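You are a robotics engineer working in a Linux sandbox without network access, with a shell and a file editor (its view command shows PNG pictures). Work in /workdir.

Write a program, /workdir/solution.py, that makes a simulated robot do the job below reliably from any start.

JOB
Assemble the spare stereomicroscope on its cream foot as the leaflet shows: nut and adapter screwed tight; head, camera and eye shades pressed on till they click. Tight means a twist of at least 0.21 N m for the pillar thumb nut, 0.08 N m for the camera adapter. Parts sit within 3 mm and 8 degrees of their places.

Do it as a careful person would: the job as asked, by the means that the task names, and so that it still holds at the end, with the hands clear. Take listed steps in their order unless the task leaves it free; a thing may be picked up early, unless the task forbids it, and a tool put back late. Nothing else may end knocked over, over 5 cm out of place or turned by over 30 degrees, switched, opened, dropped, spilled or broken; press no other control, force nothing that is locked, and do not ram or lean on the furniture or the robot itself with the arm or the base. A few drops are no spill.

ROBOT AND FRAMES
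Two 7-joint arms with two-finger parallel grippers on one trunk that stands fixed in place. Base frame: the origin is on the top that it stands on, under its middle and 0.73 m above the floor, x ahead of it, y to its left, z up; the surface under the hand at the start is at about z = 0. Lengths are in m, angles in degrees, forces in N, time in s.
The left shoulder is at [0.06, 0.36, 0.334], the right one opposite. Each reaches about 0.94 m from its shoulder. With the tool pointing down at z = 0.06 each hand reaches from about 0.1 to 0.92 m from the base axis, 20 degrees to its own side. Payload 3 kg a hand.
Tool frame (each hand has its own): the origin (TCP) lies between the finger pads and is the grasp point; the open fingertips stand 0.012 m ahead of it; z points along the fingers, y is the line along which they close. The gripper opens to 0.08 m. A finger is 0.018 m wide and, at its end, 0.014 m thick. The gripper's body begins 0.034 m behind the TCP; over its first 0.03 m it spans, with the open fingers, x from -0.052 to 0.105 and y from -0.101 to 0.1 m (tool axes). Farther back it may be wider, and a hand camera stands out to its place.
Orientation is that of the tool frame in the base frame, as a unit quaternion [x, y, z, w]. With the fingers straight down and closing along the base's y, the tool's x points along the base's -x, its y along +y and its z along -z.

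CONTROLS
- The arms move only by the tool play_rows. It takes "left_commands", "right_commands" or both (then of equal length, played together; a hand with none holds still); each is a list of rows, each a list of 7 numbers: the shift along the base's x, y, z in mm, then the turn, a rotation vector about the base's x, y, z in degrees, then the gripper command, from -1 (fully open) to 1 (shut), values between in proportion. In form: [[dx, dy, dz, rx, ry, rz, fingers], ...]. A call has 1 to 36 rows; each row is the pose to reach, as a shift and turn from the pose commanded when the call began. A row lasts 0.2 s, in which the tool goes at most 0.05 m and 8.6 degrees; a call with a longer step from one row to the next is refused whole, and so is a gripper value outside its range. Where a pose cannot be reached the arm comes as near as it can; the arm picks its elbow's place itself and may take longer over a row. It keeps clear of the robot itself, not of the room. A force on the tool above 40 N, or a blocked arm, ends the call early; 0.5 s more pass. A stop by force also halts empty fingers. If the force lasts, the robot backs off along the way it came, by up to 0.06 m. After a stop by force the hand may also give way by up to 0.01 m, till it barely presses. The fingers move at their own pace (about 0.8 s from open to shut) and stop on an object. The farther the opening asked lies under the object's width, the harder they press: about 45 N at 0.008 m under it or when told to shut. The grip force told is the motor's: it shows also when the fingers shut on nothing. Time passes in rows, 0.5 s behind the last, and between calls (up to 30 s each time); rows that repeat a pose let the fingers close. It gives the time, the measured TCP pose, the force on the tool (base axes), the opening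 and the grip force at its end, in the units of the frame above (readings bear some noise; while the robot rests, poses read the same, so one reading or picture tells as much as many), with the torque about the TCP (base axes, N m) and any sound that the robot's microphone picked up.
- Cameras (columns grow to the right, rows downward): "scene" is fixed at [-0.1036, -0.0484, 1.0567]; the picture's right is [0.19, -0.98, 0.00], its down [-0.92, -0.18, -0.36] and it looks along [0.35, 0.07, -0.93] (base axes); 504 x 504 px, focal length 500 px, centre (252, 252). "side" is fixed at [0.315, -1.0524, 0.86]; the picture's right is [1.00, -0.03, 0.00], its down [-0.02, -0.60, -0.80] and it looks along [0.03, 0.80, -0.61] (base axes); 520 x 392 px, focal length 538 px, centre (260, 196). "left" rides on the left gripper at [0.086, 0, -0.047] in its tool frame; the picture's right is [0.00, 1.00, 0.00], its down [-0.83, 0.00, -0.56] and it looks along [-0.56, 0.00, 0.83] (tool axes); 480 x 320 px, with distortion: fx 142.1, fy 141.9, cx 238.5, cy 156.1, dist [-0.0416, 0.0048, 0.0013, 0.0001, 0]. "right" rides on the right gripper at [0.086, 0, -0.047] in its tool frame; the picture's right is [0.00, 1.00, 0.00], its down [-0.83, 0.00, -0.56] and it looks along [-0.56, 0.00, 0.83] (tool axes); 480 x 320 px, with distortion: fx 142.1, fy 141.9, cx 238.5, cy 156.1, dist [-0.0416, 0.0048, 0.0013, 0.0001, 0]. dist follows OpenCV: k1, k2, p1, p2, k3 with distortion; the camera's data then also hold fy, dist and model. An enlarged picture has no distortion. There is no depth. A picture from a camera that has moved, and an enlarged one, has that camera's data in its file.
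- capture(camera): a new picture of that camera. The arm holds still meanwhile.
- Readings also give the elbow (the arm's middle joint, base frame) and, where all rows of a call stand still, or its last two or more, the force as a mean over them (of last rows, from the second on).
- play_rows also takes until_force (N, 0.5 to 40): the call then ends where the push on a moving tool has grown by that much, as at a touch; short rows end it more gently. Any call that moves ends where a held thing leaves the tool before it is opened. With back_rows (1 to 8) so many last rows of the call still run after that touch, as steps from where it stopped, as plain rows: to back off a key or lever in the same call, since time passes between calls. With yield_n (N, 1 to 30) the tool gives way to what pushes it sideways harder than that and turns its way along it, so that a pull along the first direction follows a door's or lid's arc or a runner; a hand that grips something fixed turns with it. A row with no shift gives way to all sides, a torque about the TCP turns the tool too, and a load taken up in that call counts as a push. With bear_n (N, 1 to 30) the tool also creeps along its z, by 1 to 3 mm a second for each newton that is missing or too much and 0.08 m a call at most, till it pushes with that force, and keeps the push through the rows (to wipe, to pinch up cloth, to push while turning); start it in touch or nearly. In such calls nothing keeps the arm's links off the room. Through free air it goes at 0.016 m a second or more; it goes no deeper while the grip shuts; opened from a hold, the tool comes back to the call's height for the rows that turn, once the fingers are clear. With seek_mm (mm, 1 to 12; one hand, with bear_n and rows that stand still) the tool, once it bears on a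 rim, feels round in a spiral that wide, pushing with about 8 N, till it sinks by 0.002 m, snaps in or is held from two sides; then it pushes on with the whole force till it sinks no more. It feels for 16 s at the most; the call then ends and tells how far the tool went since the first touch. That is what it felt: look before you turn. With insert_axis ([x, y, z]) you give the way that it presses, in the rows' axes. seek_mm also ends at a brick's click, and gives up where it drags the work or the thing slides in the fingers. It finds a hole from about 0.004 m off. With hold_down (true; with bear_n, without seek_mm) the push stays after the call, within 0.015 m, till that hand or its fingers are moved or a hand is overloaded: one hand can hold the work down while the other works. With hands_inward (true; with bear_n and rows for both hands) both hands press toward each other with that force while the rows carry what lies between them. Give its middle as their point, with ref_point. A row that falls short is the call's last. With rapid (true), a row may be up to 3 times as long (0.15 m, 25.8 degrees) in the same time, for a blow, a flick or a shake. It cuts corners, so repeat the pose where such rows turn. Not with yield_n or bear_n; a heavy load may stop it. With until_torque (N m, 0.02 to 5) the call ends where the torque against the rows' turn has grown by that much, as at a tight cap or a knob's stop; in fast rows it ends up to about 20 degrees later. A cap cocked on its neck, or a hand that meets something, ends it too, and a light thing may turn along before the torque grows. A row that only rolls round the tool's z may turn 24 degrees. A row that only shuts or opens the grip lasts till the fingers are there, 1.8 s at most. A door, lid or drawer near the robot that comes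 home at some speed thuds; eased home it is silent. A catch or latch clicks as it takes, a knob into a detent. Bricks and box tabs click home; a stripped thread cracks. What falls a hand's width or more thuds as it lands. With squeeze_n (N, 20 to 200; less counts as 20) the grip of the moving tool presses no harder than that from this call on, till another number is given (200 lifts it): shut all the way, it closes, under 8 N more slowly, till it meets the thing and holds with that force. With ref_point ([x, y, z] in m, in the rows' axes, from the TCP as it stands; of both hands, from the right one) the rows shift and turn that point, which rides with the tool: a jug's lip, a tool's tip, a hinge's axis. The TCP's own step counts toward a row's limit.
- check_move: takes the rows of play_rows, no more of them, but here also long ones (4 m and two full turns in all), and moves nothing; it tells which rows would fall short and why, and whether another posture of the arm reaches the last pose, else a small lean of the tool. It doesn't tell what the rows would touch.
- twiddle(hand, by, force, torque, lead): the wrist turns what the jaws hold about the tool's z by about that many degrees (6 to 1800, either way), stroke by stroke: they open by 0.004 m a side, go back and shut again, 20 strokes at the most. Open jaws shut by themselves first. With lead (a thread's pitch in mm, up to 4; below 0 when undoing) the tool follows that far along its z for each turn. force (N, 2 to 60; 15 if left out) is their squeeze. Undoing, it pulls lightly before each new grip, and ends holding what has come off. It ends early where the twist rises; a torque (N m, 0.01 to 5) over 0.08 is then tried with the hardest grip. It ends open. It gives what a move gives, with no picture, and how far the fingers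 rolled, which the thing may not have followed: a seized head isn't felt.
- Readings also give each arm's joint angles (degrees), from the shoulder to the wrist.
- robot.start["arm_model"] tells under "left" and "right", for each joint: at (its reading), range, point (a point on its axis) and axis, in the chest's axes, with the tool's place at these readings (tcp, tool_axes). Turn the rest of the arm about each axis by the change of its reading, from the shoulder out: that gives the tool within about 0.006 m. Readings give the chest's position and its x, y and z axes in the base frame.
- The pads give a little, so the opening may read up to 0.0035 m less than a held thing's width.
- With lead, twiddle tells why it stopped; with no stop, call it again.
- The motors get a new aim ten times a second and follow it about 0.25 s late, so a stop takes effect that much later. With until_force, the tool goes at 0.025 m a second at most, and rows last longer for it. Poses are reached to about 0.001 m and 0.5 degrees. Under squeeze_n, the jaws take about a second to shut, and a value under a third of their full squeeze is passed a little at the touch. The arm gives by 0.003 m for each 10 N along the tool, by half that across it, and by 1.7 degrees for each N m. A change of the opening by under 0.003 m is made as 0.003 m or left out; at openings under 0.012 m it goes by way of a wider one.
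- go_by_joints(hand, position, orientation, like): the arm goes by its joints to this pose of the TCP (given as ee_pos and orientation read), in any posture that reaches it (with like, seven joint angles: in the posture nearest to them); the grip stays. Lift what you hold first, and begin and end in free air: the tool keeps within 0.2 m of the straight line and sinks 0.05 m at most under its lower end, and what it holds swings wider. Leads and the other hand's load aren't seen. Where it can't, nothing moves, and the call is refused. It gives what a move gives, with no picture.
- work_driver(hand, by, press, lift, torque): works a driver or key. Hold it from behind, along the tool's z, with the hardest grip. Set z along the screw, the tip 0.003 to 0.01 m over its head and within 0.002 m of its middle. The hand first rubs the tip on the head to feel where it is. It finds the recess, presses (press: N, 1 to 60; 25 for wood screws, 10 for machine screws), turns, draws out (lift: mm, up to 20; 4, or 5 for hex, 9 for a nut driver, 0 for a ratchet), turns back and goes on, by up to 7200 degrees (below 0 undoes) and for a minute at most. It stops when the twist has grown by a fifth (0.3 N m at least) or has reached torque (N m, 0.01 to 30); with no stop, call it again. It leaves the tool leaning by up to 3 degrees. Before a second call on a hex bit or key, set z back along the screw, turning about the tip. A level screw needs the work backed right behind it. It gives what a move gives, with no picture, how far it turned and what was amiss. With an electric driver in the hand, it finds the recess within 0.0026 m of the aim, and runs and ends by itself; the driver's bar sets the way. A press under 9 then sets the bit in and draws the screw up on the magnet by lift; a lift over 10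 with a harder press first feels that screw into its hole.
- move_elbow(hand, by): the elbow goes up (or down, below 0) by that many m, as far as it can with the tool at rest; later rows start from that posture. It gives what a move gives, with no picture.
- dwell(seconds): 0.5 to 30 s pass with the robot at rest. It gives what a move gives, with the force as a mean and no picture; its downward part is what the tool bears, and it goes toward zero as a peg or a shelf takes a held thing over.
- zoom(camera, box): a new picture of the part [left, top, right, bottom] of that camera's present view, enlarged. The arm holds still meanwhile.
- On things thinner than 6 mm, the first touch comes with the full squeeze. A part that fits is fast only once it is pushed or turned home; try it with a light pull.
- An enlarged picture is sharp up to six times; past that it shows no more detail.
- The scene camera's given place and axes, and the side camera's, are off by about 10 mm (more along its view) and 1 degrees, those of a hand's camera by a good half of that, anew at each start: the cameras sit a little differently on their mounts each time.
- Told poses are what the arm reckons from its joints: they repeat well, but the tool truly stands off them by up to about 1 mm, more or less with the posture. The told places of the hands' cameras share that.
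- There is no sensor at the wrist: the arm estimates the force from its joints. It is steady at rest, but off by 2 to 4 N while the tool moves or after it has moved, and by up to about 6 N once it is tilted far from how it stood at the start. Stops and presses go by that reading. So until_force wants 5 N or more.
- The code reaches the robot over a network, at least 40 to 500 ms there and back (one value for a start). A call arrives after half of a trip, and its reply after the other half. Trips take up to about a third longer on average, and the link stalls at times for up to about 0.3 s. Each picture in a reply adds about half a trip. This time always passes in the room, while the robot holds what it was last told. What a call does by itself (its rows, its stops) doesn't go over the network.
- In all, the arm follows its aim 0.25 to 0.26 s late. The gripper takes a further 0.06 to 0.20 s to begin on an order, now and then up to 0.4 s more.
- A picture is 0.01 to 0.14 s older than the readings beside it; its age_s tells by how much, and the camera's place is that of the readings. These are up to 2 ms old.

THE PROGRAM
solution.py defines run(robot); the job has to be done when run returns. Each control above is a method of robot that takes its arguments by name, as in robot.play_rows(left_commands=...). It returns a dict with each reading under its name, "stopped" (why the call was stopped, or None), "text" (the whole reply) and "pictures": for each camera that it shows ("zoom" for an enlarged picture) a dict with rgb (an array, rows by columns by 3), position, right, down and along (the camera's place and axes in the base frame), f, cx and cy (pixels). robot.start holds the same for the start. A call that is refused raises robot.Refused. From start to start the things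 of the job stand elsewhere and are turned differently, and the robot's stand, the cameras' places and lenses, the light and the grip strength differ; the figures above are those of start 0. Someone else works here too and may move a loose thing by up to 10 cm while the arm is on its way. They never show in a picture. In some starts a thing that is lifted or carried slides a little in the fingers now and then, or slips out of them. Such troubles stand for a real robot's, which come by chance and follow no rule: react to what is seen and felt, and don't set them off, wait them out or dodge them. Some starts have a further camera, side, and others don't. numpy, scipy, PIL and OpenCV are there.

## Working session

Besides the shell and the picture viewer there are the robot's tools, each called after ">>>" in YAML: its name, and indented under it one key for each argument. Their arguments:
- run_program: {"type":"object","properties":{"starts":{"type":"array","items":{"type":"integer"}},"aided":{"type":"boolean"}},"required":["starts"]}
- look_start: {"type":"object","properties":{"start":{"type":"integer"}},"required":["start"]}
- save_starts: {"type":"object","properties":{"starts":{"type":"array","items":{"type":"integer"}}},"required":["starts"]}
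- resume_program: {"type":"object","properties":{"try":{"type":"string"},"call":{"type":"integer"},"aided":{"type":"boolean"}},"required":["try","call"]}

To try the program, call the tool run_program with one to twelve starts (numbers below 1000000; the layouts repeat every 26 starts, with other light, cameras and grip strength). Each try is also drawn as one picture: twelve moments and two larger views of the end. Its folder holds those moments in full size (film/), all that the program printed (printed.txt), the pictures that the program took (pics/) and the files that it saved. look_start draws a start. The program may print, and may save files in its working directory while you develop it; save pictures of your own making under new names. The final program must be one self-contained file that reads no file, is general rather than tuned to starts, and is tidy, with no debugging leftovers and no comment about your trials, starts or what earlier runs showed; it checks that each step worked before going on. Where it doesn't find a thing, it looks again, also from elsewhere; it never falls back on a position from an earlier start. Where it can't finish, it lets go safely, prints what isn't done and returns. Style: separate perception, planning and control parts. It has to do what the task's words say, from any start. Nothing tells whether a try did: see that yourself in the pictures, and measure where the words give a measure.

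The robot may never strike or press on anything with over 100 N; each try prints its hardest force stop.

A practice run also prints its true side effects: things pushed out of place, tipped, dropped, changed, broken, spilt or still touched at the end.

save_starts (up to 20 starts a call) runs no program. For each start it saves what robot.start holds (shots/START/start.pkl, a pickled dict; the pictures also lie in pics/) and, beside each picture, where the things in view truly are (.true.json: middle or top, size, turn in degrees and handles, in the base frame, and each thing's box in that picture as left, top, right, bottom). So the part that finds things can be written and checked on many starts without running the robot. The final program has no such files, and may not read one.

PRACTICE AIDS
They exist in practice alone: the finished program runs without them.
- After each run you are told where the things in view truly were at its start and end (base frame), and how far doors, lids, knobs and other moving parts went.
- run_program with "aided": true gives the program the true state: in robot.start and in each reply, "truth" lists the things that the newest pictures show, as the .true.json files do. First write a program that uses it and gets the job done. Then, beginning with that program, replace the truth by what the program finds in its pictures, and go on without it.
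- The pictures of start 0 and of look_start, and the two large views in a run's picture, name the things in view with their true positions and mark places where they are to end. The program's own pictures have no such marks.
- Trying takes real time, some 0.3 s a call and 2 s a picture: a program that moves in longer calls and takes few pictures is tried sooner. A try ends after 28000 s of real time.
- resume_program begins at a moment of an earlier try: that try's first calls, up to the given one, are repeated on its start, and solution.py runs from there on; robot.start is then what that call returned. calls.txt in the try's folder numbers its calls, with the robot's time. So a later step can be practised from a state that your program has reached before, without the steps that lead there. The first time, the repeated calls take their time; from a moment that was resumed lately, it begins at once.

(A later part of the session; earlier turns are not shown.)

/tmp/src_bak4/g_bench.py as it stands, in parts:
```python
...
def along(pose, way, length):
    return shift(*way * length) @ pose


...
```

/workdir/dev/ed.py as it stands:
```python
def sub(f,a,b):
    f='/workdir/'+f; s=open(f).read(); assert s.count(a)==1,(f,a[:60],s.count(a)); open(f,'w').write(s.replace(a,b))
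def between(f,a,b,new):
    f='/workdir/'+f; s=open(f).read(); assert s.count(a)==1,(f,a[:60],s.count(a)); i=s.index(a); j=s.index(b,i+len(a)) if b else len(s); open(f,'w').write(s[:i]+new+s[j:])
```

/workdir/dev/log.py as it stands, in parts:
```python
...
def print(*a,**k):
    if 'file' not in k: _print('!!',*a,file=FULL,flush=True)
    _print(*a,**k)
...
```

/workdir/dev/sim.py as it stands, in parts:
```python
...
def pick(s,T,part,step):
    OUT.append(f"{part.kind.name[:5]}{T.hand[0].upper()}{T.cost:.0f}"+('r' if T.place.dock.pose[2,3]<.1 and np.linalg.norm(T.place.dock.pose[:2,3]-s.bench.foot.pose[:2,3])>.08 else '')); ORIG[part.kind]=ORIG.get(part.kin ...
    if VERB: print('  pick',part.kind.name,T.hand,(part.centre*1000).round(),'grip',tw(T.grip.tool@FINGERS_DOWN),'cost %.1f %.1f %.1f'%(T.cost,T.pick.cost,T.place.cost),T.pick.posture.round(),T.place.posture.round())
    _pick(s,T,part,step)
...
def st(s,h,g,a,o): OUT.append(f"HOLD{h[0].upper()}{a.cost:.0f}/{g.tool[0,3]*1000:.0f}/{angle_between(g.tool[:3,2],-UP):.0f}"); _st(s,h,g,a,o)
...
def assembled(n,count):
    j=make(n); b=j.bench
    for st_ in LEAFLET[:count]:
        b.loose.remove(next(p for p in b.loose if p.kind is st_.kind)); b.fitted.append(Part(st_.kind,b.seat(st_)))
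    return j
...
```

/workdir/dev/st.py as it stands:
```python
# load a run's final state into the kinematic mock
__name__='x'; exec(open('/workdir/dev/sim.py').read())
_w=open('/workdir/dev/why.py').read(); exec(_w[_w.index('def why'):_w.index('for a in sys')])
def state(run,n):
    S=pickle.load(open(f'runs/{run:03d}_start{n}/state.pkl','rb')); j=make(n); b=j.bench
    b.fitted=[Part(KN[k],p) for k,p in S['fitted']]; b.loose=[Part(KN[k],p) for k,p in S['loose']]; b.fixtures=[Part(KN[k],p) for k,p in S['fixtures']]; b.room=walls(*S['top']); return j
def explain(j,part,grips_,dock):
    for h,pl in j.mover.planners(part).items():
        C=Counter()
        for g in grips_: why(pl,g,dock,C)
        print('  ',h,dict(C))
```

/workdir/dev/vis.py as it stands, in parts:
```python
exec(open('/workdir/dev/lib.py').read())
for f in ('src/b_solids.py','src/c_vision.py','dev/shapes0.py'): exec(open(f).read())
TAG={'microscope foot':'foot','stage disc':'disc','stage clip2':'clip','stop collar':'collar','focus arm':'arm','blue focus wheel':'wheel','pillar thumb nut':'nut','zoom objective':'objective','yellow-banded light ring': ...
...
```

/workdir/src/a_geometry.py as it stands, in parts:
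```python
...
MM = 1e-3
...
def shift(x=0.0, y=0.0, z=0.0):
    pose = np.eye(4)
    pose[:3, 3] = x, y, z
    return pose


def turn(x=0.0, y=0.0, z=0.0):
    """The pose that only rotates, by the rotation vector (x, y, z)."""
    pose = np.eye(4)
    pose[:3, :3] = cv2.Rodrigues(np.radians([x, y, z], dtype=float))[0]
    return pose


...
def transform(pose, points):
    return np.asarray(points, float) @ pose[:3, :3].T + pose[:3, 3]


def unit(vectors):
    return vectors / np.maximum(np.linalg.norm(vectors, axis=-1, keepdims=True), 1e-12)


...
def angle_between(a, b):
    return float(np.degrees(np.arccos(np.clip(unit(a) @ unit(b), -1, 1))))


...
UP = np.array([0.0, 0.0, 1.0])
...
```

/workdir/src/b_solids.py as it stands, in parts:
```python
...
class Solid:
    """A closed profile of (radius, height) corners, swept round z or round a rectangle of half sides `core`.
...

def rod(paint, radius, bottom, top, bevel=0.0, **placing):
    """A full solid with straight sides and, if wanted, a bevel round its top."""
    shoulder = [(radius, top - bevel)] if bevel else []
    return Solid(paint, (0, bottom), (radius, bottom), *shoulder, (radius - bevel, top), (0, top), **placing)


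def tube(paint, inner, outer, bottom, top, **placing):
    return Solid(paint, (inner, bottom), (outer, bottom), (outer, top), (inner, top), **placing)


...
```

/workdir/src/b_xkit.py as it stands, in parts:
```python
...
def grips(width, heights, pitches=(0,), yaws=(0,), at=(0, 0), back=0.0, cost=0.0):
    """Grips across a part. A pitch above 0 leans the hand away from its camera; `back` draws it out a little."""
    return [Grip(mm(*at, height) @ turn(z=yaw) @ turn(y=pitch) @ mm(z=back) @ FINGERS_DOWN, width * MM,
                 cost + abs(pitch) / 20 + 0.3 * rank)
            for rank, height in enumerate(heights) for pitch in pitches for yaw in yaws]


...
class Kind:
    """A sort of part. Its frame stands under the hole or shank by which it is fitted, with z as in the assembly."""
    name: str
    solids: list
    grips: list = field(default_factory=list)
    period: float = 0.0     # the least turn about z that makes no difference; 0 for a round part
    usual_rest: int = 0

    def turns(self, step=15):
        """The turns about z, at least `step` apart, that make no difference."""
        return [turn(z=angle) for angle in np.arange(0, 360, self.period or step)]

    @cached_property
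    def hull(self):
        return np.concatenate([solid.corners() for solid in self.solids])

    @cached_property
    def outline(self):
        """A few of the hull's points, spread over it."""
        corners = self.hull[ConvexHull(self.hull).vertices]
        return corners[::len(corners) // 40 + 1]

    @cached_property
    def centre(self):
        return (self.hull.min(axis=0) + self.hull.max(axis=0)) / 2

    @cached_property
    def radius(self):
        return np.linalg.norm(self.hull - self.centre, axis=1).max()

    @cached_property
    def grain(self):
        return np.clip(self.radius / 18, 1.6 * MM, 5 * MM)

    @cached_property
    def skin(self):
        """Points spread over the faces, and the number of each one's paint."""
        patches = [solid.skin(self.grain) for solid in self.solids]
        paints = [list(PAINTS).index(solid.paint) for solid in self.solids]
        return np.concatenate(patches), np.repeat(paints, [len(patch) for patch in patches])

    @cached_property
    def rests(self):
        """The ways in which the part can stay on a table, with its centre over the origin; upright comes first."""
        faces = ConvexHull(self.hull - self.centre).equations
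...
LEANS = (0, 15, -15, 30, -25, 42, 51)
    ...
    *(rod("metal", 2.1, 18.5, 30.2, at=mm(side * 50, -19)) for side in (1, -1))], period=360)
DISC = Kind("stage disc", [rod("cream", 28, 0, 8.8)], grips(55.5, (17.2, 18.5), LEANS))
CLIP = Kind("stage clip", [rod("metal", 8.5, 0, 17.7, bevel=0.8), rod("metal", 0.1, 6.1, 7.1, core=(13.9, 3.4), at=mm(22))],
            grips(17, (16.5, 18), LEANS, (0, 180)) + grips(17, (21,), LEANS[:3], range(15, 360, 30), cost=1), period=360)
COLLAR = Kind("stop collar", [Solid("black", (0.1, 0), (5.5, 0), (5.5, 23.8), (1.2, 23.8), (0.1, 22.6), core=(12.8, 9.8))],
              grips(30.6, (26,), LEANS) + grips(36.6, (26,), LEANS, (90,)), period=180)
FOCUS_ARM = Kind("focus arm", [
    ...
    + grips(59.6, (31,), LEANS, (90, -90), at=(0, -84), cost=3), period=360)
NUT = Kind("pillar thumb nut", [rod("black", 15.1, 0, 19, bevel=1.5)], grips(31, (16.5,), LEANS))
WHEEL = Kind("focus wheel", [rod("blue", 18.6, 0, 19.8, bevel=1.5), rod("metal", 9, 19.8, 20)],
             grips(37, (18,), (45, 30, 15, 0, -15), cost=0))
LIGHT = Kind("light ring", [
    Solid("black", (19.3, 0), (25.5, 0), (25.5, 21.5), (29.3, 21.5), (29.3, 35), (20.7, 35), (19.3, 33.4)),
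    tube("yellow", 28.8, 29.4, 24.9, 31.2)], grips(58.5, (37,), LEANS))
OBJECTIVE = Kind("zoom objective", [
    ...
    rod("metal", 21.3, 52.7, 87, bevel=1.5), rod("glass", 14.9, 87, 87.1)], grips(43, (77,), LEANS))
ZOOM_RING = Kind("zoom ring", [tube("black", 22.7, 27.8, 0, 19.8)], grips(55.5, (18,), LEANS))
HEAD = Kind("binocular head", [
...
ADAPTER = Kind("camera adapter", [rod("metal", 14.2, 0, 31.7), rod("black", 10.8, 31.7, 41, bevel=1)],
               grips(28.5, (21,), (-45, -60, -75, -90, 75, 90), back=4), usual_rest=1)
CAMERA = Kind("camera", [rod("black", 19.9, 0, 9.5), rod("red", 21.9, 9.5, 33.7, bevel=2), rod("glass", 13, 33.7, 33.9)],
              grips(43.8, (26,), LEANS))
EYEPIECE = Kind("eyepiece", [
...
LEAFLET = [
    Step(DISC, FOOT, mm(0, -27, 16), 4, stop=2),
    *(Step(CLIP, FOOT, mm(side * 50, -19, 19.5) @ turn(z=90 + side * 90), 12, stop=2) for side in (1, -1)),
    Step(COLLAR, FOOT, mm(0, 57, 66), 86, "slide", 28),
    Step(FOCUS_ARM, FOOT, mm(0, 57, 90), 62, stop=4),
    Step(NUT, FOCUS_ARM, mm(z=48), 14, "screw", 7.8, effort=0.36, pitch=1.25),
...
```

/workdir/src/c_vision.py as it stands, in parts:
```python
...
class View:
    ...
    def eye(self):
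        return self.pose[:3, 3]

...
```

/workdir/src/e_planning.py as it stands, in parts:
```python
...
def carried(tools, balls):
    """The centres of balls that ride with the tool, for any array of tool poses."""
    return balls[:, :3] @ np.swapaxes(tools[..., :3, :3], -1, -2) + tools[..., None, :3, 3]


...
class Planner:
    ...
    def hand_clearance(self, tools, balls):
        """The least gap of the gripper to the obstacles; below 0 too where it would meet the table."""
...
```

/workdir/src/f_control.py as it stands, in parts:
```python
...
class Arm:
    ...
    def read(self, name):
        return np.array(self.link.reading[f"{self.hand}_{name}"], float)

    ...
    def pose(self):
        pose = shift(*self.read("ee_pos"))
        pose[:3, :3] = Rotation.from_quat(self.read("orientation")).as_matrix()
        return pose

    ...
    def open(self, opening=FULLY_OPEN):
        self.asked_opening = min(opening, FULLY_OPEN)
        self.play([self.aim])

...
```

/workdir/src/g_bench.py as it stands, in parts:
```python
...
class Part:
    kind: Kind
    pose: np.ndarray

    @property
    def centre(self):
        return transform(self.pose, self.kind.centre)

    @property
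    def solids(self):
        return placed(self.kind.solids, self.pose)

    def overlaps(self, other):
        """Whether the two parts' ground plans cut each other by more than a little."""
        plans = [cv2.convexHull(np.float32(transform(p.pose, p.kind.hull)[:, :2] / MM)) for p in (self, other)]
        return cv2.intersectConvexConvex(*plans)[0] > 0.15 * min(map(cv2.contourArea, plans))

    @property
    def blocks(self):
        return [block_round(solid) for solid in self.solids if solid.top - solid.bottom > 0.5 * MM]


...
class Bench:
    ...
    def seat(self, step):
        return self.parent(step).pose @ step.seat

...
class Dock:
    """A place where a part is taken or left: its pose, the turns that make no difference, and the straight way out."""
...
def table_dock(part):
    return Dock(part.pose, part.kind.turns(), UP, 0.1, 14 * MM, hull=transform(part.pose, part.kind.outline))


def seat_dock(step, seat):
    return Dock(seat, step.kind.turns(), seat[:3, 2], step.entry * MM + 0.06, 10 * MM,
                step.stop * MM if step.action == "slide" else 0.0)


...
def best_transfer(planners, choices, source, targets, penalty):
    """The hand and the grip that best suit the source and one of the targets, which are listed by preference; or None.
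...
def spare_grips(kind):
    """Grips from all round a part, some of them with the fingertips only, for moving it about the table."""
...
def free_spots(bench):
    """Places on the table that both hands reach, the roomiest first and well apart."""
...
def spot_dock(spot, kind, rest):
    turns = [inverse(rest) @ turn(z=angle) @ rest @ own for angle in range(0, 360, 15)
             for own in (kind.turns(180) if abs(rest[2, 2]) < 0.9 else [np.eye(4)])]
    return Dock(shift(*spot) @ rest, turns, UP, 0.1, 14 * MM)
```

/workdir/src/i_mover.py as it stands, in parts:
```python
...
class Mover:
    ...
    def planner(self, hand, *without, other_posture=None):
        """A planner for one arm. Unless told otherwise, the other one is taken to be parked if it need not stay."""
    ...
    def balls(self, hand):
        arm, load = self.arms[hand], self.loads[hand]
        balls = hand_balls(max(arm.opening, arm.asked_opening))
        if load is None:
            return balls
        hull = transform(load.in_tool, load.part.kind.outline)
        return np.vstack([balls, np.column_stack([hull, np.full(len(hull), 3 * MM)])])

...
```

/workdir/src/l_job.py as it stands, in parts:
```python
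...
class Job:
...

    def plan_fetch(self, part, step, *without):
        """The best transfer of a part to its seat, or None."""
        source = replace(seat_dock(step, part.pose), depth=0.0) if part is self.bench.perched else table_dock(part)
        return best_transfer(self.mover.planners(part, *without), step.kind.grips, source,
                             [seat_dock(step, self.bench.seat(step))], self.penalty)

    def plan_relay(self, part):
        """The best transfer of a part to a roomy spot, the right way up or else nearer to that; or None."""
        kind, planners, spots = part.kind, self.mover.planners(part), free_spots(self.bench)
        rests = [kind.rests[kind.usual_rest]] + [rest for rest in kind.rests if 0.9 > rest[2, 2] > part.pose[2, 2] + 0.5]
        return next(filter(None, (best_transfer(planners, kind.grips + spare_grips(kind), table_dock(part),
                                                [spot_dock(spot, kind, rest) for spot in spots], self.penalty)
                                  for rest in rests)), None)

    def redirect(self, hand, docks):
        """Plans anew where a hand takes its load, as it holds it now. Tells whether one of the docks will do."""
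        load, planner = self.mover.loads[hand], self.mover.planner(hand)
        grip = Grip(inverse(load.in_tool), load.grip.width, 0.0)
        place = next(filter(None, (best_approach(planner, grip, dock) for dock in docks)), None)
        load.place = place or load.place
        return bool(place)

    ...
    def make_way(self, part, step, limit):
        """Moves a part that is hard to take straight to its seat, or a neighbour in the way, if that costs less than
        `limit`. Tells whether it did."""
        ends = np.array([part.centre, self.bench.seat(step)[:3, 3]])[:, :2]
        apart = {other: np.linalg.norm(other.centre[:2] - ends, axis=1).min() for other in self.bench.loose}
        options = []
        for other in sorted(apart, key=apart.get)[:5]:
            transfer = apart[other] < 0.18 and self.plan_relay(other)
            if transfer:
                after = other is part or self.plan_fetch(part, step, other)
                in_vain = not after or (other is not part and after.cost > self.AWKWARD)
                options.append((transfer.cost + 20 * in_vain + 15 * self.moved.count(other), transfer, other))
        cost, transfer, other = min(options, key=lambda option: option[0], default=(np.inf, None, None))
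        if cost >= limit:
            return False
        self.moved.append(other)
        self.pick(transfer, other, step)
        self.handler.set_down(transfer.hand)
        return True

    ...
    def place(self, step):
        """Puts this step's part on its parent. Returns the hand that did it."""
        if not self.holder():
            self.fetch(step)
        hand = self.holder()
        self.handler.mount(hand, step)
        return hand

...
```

View /workdir/m.png

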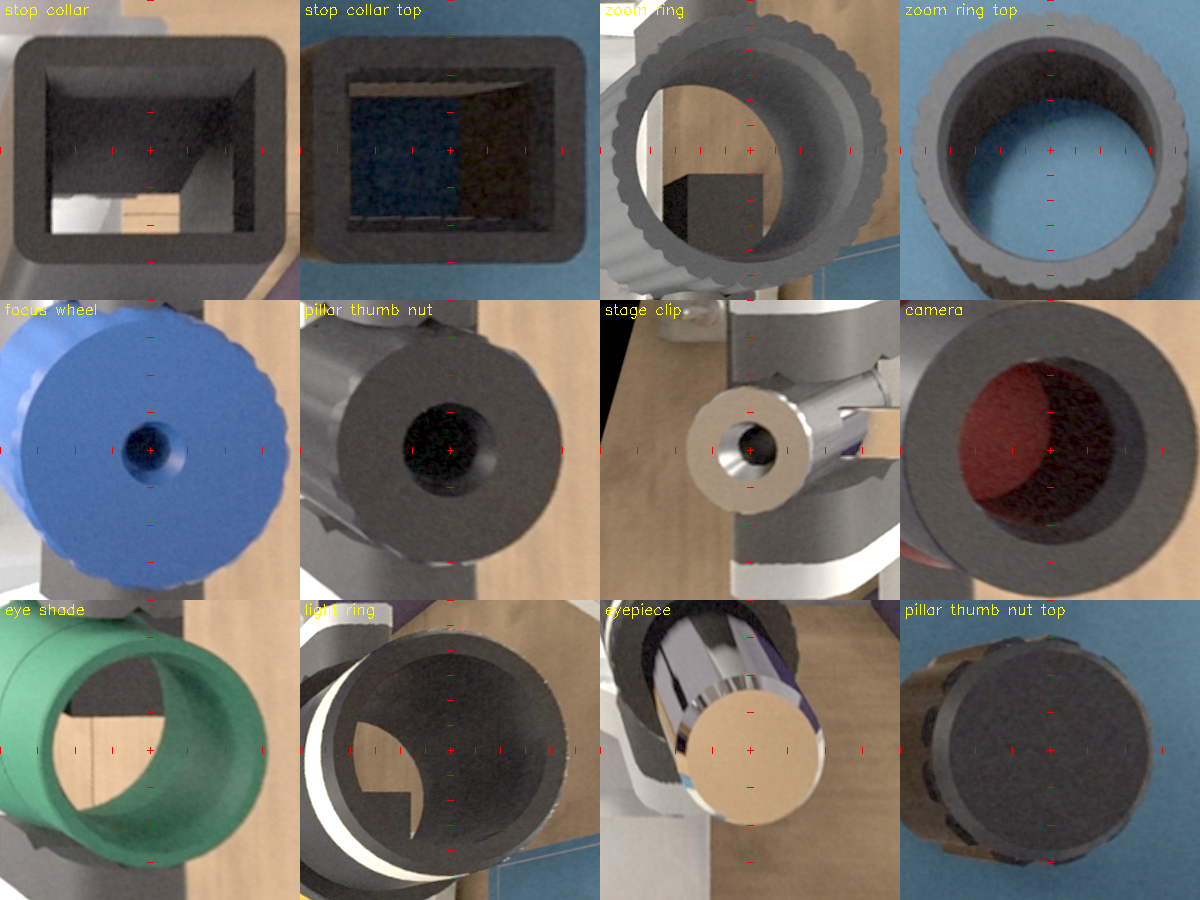

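```bash
cd /workdir && cat > /tmp/e.py <<'EOF'
exec(open('/workdir/dev/ed.py').read())
between('src/b_solids.py','def rod(','def tube(','''def rod(paint, radius, bottom, top, bevel=0.0, hole=0.0, **placing):
    """A full solid with straight sides and, if wanted, a bevel round its top and the mouth of a hole in its bottom."""
    underside = [(0, bottom + hole), (hole, bottom)] if hole else [(0, bottom)]
    shoulder = [(radius, top - bevel)] if bevel else []
    return Solid(paint, *underside, (radius, bottom), *shoulder, (radius - bevel, top), (0, top), **placing)


''')
f='src/b_xkit.py'
sub(f,'''    usual_rest: int = 0
''','''    lies: bool = False      # whether it is laid out on its side
    reversible: bool = False
''')
between(f,'    @cached_property\n    def rests','\n\nLEANS','''    @cached_property
    def rests(self):
        """The ways in which the part can stay on a table, with its centre over the origin; the most upright first."""
        middle = self.skin[0].mean(axis=0)
        faces = ConvexHull(self.hull - middle).equations
        footings = -faces[:, None, :3] * faces[:, None, 3:]
        if self.period:
            leans = np.cross(faces[:, None, :3], np.vstack([np.eye(3), -np.eye(3)]))
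            footings = footings + 0.04 * faces[:, None, 3:] * leans
        stable = (footings @ faces[:, :3].T + faces[:, 3]).max(axis=(1, 2)) < 0.02 * MM
        downs = [-UP]
        for down in faces[stable][np.argsort(-faces[stable, 3]), :3]:
            down = down if self.period else np.array([-np.hypot(*down[:2]), 0, down[2]])
            twins = [down * (side, side, end) for side in ((1, -1) if self.period == 180 else (1,))
                     for end in ((1, -1) if self.reversible else (1,))]
            if all(angle_between(twin, other) > 20 for other in downs for twin in twins):
                downs.append(down)
        tilts = [turn(*unit(np.cross(down, -UP) + (0, 1e-9, 0)) * angle_between(down, -UP))
                 for down in sorted(downs, key=lambda down: down[2])]
        return [shift(*-transform(t, self.centre)[:2], -transform(t, self.hull)[:, 2].min()) @ t for t in tilts]

    @property
    def usual_rest(self):
        return self.rests[1 if self.lies else 0]
''')
sub(f,'grips(55.5, (17.2, 18.5), LEANS))','grips(55.5, (17.2, 18.5), LEANS), reversible=True)')
sub(f,'[rod("metal", 8.5, 0, 17.7, bevel=0.8), rod(','[rod("metal", 8.5, 0, 17.7, bevel=0.8, hole=3.9),\n                           rod(')
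sub(f,'''[Solid("black", (0.1, 0), (5.5, 0), (5.5, 23.8), (1.2, 23.8), (0.1, 22.6), core=(12.8, 9.8))],
              grips(30.6, (26,), LEANS) + grips(36.6, (26,), LEANS, (90,)), period=180)''','''[Solid("black", (1.2, 0), (5.5, 0), (5.5, 23.8), (1.2, 23.8), core=(12.8, 9.8))],
              grips(30.6, (26,), LEANS) + grips(36.6, (26,), LEANS, (90,)), period=180, reversible=True)''')
sub(f,'rod("black", 15.1, 0, 19, bevel=1.5)','rod("black", 15.1, 0, 19, bevel=1.5, hole=6.3)')
sub(f,'rod("blue", 18.6, 0, 19.8, bevel=1.5)','rod("blue", 18.6, 0, 19.8, bevel=1.5, hole=4)')
sub(f,'''(19.3, 0), (25.5, 0), (25.5, 21.5), (29.3, 21.5), (29.3, 35), (20.7, 35), (19.3, 33.4)),
    tube("yellow"''','''(19.3, 0), (23.5, 0), (25.5, 2), (25.5, 21.5), (29.3, 21.5), (29.3, 35), (20.7, 35), (19.3, 33.4)),
    tube("cream", 25, 25.6, 2.8, 6.6), tube("yellow"''')
sub(f,'grips(55.5, (18,), LEANS))','grips(55.5, (18,), LEANS), reversible=True)')
sub(f,'back=4), usual_rest=1)','back=4), lies=True)')
sub(f,'[rod("black", 19.9, 0, 9.5), rod("red", 21.9, 9.5, 33.7, bevel=2), rod("glass", 13, 33.7, 33.9)],\n              grips(43.8','[\n    tube("black", 12.8, 19.9, 0, 9.5), rod("red", 21.9, 9.5, 33.7, bevel=2), rod("glass", 13, 33.7, 33.9)],\n    grips(43.8')
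sub('src/c_wsurvey.py','[kind.rests[kind.usual_rest]]','[kind.usual_rest]')
f='src/g_bench.py'
sub(f,'''    def overlaps(''','''    @property
    def toppled(self):
        return abs(self.pose[2, 2] - self.kind.usual_rest[2, 2]) > 0.05

    def overlaps(''')
sub(f,'''    return Dock(part.pose, part.kind.turns(), UP, 0.1, 14 * MM, hull=transform(part.pose, part.kind.outline))''','''    kind, turns = part.kind, part.kind.turns()
    if kind.reversible and part.toppled:
        turns += [choice @ shift(z=2 * kind.centre[2]) @ turn(y=180) for choice in turns]
    return Dock(part.pose, turns, UP, 0.1, 14 * MM, hull=transform(part.pose, kind.outline))''')
sub(f,'''    options = []
    for choice in dock.turns:
        tool = dock.pose @ choice @ grip.tool
        if tool[2, 2] > 0.3 or planner.hand_clearance(along(tool, dock.way, dock.depth), balls) < 0.2 * MM:
            continue
''','''    tools = dock.pose @ np.array(dock.turns) @ grip.tool
    inner = along(tools, dock.way, dock.depth)
    possible = (tools[:, 2, 2] < 0.3) & ((carried(inner, balls)[..., 2] - balls[:, 3]).min(axis=1) > MM)
    if possible.any():
        possible[possible] = planner.hand_clearance(inner[possible], balls) > 0.2 * MM
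    options = []
    for choice, tool in itertools.compress(zip(dock.turns, tools), possible):
''')
f='src/l_job.py'
between(f,'    def plan_fetch(','    def redirect(','''    def plan_fetch(self, part, step, *without):
        """The best transfer of a part to its seat, or None."""
        perched, choices = part is self.bench.perched, part.kind.grips
        source = replace(seat_dock(step, part.pose), depth=0.0) if perched else table_dock(part)
        if part.toppled and not perched:
            choices = choices + spare_grips(part.kind)
        return best_transfer(self.mover.planners(part, *without), choices, source,
                             [seat_dock(step, self.bench.seat(step))], self.penalty)

    def plan_relay(self, part, *without):
        """The best transfer of a part to a roomy spot, the right way up or else nearer to that; or None."""
        kind, planners, spots = part.kind, self.mover.planners(part, *without), free_spots(self.bench)
        rests = [kind.usual_rest] + [rest for rest in kind.rests[1:] if rest[2, 2] > part.pose[2, 2] + 0.2]
        return next(filter(None, (best_transfer(planners, kind.grips + spare_grips(kind), table_dock(part),
                                                [spot_dock(spot, kind, rest) for spot in spots], self.penalty)
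                                  for rest in rests)), None)

''')
sub('dev/sim.py',"OUT.append(f\"{part.kind.name[:5]}","OUT.append(f\"{part.kind.name[:5]}")
EOF
python3 /tmp/e.py && ./mk.sh dev/log.py && cat > dev/t_rests.py <<'EOF'
exec(open('/workdir/dev/st.py').read())
for i in map(int,sys.argv[1:]):
    step=LEAFLET[i]; kind=step.kind
    for rest in kind.rests:
        out=[]
        for yaw in (20,130):
            j=assembled(0,i); b=j.bench; b.loose=[]; part=Part(kind,shift(.3,.33)@turn(z=yaw)@rest); b.loose=[part]; t=time.time(); hops=[]
            for hop in range(3):
                T=j.plan_fetch(part,step)
                if T and T.cost<14: hops.append(f'seat{T.cost:.0f}'); break
                R=j.plan_relay(part)
                if not R: hops.append(f'seat{T.cost:.0f}' if T else 'STUCK'); break
                part.pose=R.place.dock.pose@R.place.turn; hops.append(f'up{part.pose[2,2]:.1f}/{R.cost:.0f}')
            out.append(' '.join(hops)+f' ({time.time()-t:.0f}s)')
        print(kind.name,rest[2,:3].round(2),out,flush=True)
EOF
export OMP_NUM_THREADS=1 OPENBLAS_NUM_THREADS=1; (python3 dev/t_rests.py 0 1 3 4 5 6 > /tmp/a.txt 2>&1 & python3 dev/t_rests.py 8 9 10 11 12 13 14 16 > /tmp/b.txt 2>&1; wait); cat /tmp/a.txt /tmp/b.txt | cut -c1-200
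```

```text
Still running in the background as job /tmp/bash_jobs.1000/088de88e40ca (pid 6526).
```

```bash
cat /tmp/bash_jobs.1000/088de88e40ca/rc 2>/dev/null; ps aux | grep -c t_rests; cat /tmp/a.txt | cut -c1-200; echo ----; cat /tmp/b.txt | cut -c1-200; cd /workdir; wc -l src/*.py; cat dev/t_rests.py
```

```text
2
stage disc [0. 0. 1.] ['seat1 (2s)', 'seat2 (2s)']
stage disc [1. 0. 0.] ['seat11 (22s)', 'seat12 (21s)']
stage clip [0. 0. 1.] ['seat3 (2s)', 'seat1 (0s)']
stage clip [-0.15  0.99  0.  ] ['STUCK (3s)', 'STUCK (4s)']
stage clip [-0.15 -0.99  0.  ] ['STUCK (3s)', 'STUCK (5s)']
stage clip [1. 0. 0.] ['STUCK (6s)', 'STUCK (6s)']
stage clip [-0.32  0.56 -0.76] ['STUCK (0s)', 'STUCK (1s)']
stage clip [-0.32 -0.56 -0.76] ['STUCK (1s)', 'STUCK (1s)']
stage clip [-0.35  0.   -0.94] ['STUCK (8s)', 'STUCK (9s)']
stop collar [0. 0. 1.] ['seat4 (1s)', 'seat4 (1s)']
stop collar [-0.  1.  0.] ['seat5 (1s)', 'seat6 (2s)']
stop collar [1. 0. 0.] ['seat5 (1s)', 'seat5 (1s)']
focus arm [0. 0. 1.] ['seat1 (0s)', 'seat1 (0s)']
focus arm [0.8  0.05 0.6 ] ['seat9 (1s)', 'seat2 (0s)']
focus arm [-0.8   0.05  0.6 ] ['seat1 (0s)', 'seat11 (0s)']
focus arm [-0. -1.  0.] ['seat9 (2s)', 'seat8 (0s)']
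focus arm [-0.51 -0.86  0.  ] ['seat4 (0s)', 'STUCK (8s)']
focus arm [ 0.51 -0.86 -0.  ] ['STUCK (6s)', 'seat5 (0s)']
focus arm [-0.    0.14 -0.99] ['up0.0/10 seat10 (22s)', 'up0.0/5 seat10 (14s)']
pillar thumb nut [0. 0. 1.] ['seat1 (1s)', 'seat1 (1s)']
pillar thumb nut [1. 0. 0.] ['seat7 (2s)', 'seat5 (1s)']
pillar thumb nut [-0.  0. -1.] ['up0.0/9 seat7 (59s)', 'up0.0/9 seat7 (58s)']
focus wheel [0. 0. 1.] ['seat2 (1s)', 'seat2 (1s)']
focus wheel [1. 0. 0.] ['seat7 (2s)', 'seat5 (0s)']
focus wheel [-0.  0. -1.] ['up0.0/7 seat6 (55s)', 'up0.0/7 seat6 (56s)']
----
light ring [0. 0. 1.] ['seat1 (1s)', 'seat1 (1s)']
light ring [0.98 0.   0.19] ['seat5 (0s)', 'seat3 (0s)']
light ring [-0.  0. -1.] ['up0.2/11 seat7 (101s)', 'up0.2/11 seat7 (95s)']
zoom objective [0. 0. 1.] ['seat1 (0s)', 'seat1 (0s)']
zoom objective [1. 0. 0.] ['seat8 (3s)', 'seat8 (3s)']
zoom objective [-0.  0. -1.] ['up0.0/5 seat9 (46s)', 'up0.0/5 seat9 (43s)']
zoom ring [0. 0. 1.] ['seat2 (1s)', 'seat1 (1s)']
zoom ring [1. 0. 0.] ['seat6 (4s)', 'seat6 (4s)']
binocular head [0. 0. 1.] ['seat2 (0s)', 'seat4 (0s)']
binocular head [-0.    0.96  0.29] ['seat8 (1s)', 'seat9 (0s)']
binocular head [-0. -1.  0.] ['STUCK (2s)', 'STUCK (2s)']
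binocular head [1. 0. 0.] ['seat7 (0s)', 'seat11 (1s)']
binocular head [-1.  0.  0.] ['seat8 (1s)', 'seat12 (2s)']
binocular head [-0.   -0.86 -0.52] ['up0.0/9 STUCK (3s)', 'up0.0/7 STUCK (5s)']
binocular head [-0.    0.5  -0.87] ['up0.0/7 seat6 (11s)', 'up0.0/7 seat12 (26s)']
binocular head [-0.   -0.41 -0.91] ['up0.0/7 seat6 (20s)', 'up0.0/9 seat6 (17s)']
camera adapter [0. 0. 1.] ['seat5 (0s)', 'seat5 (1s)']
camera adapter [1. 0. 0.] ['seat5 (0s)', 'seat5 (0s)']
camera adapter [-0.  0. -1.] ['up0.0/6 seat4 (61s)', 'up0.0/6 seat4 (68s)']
camera [0. 0. 1.] ['seat1 (1s)', 'seat1 (1s)']
camera [1. 0. 0.] ['seat6 (3s)', 'seat5 (0s)']
    97 src/a_geometry.py
   126 src/b_solids.py
   189 src/b_xkit.py
   268 src/c_vision.py
   147 src/c_wsurvey.py
    90 src/d_kinematics.py
   301 src/e_planning.py
   133 src/f_control.py
   244 src/g_bench.py
   123 src/h_eyes.py
    94 src/i_mover.py
   261 src/j_observer.py
   172 src/k_handler.py
   227 src/l_job.py
  2472 total
exec(open('/workdir/dev/st.py').read())
for i in map(int,sys.argv[1:]):
    step=LEAFLET[i]; kind=step.kind
    for rest in kind.rests:
        out=[]
        for yaw in (20,130):
            j=assembled(0,i); b=j.bench; b.loose=[]; part=Part(kind,shift(.3,.33)@turn(z=yaw)@rest); b.loose=[part]; t=time.time(); hops=[]
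            for hop in range(3):
                T=j.plan_fetch(part,step)
                if T and T.cost<14: hops.append(f'seat{T.cost:.0f}'); break
                R=j.plan_relay(part)
                if not R: hops.append(f'seat{T.cost:.0f}' if T else 'STUCK'); break
                part.pose=R.place.dock.pose@R.place.turn; hops.append(f'up{part.pose[2,2]:.1f}/{R.cost:.0f}')
            out.append(' '.join(hops)+f' ({time.time()-t:.0f}s)')
        print(kind.name,rest[2,:3].round(2),out,flush=True)
```

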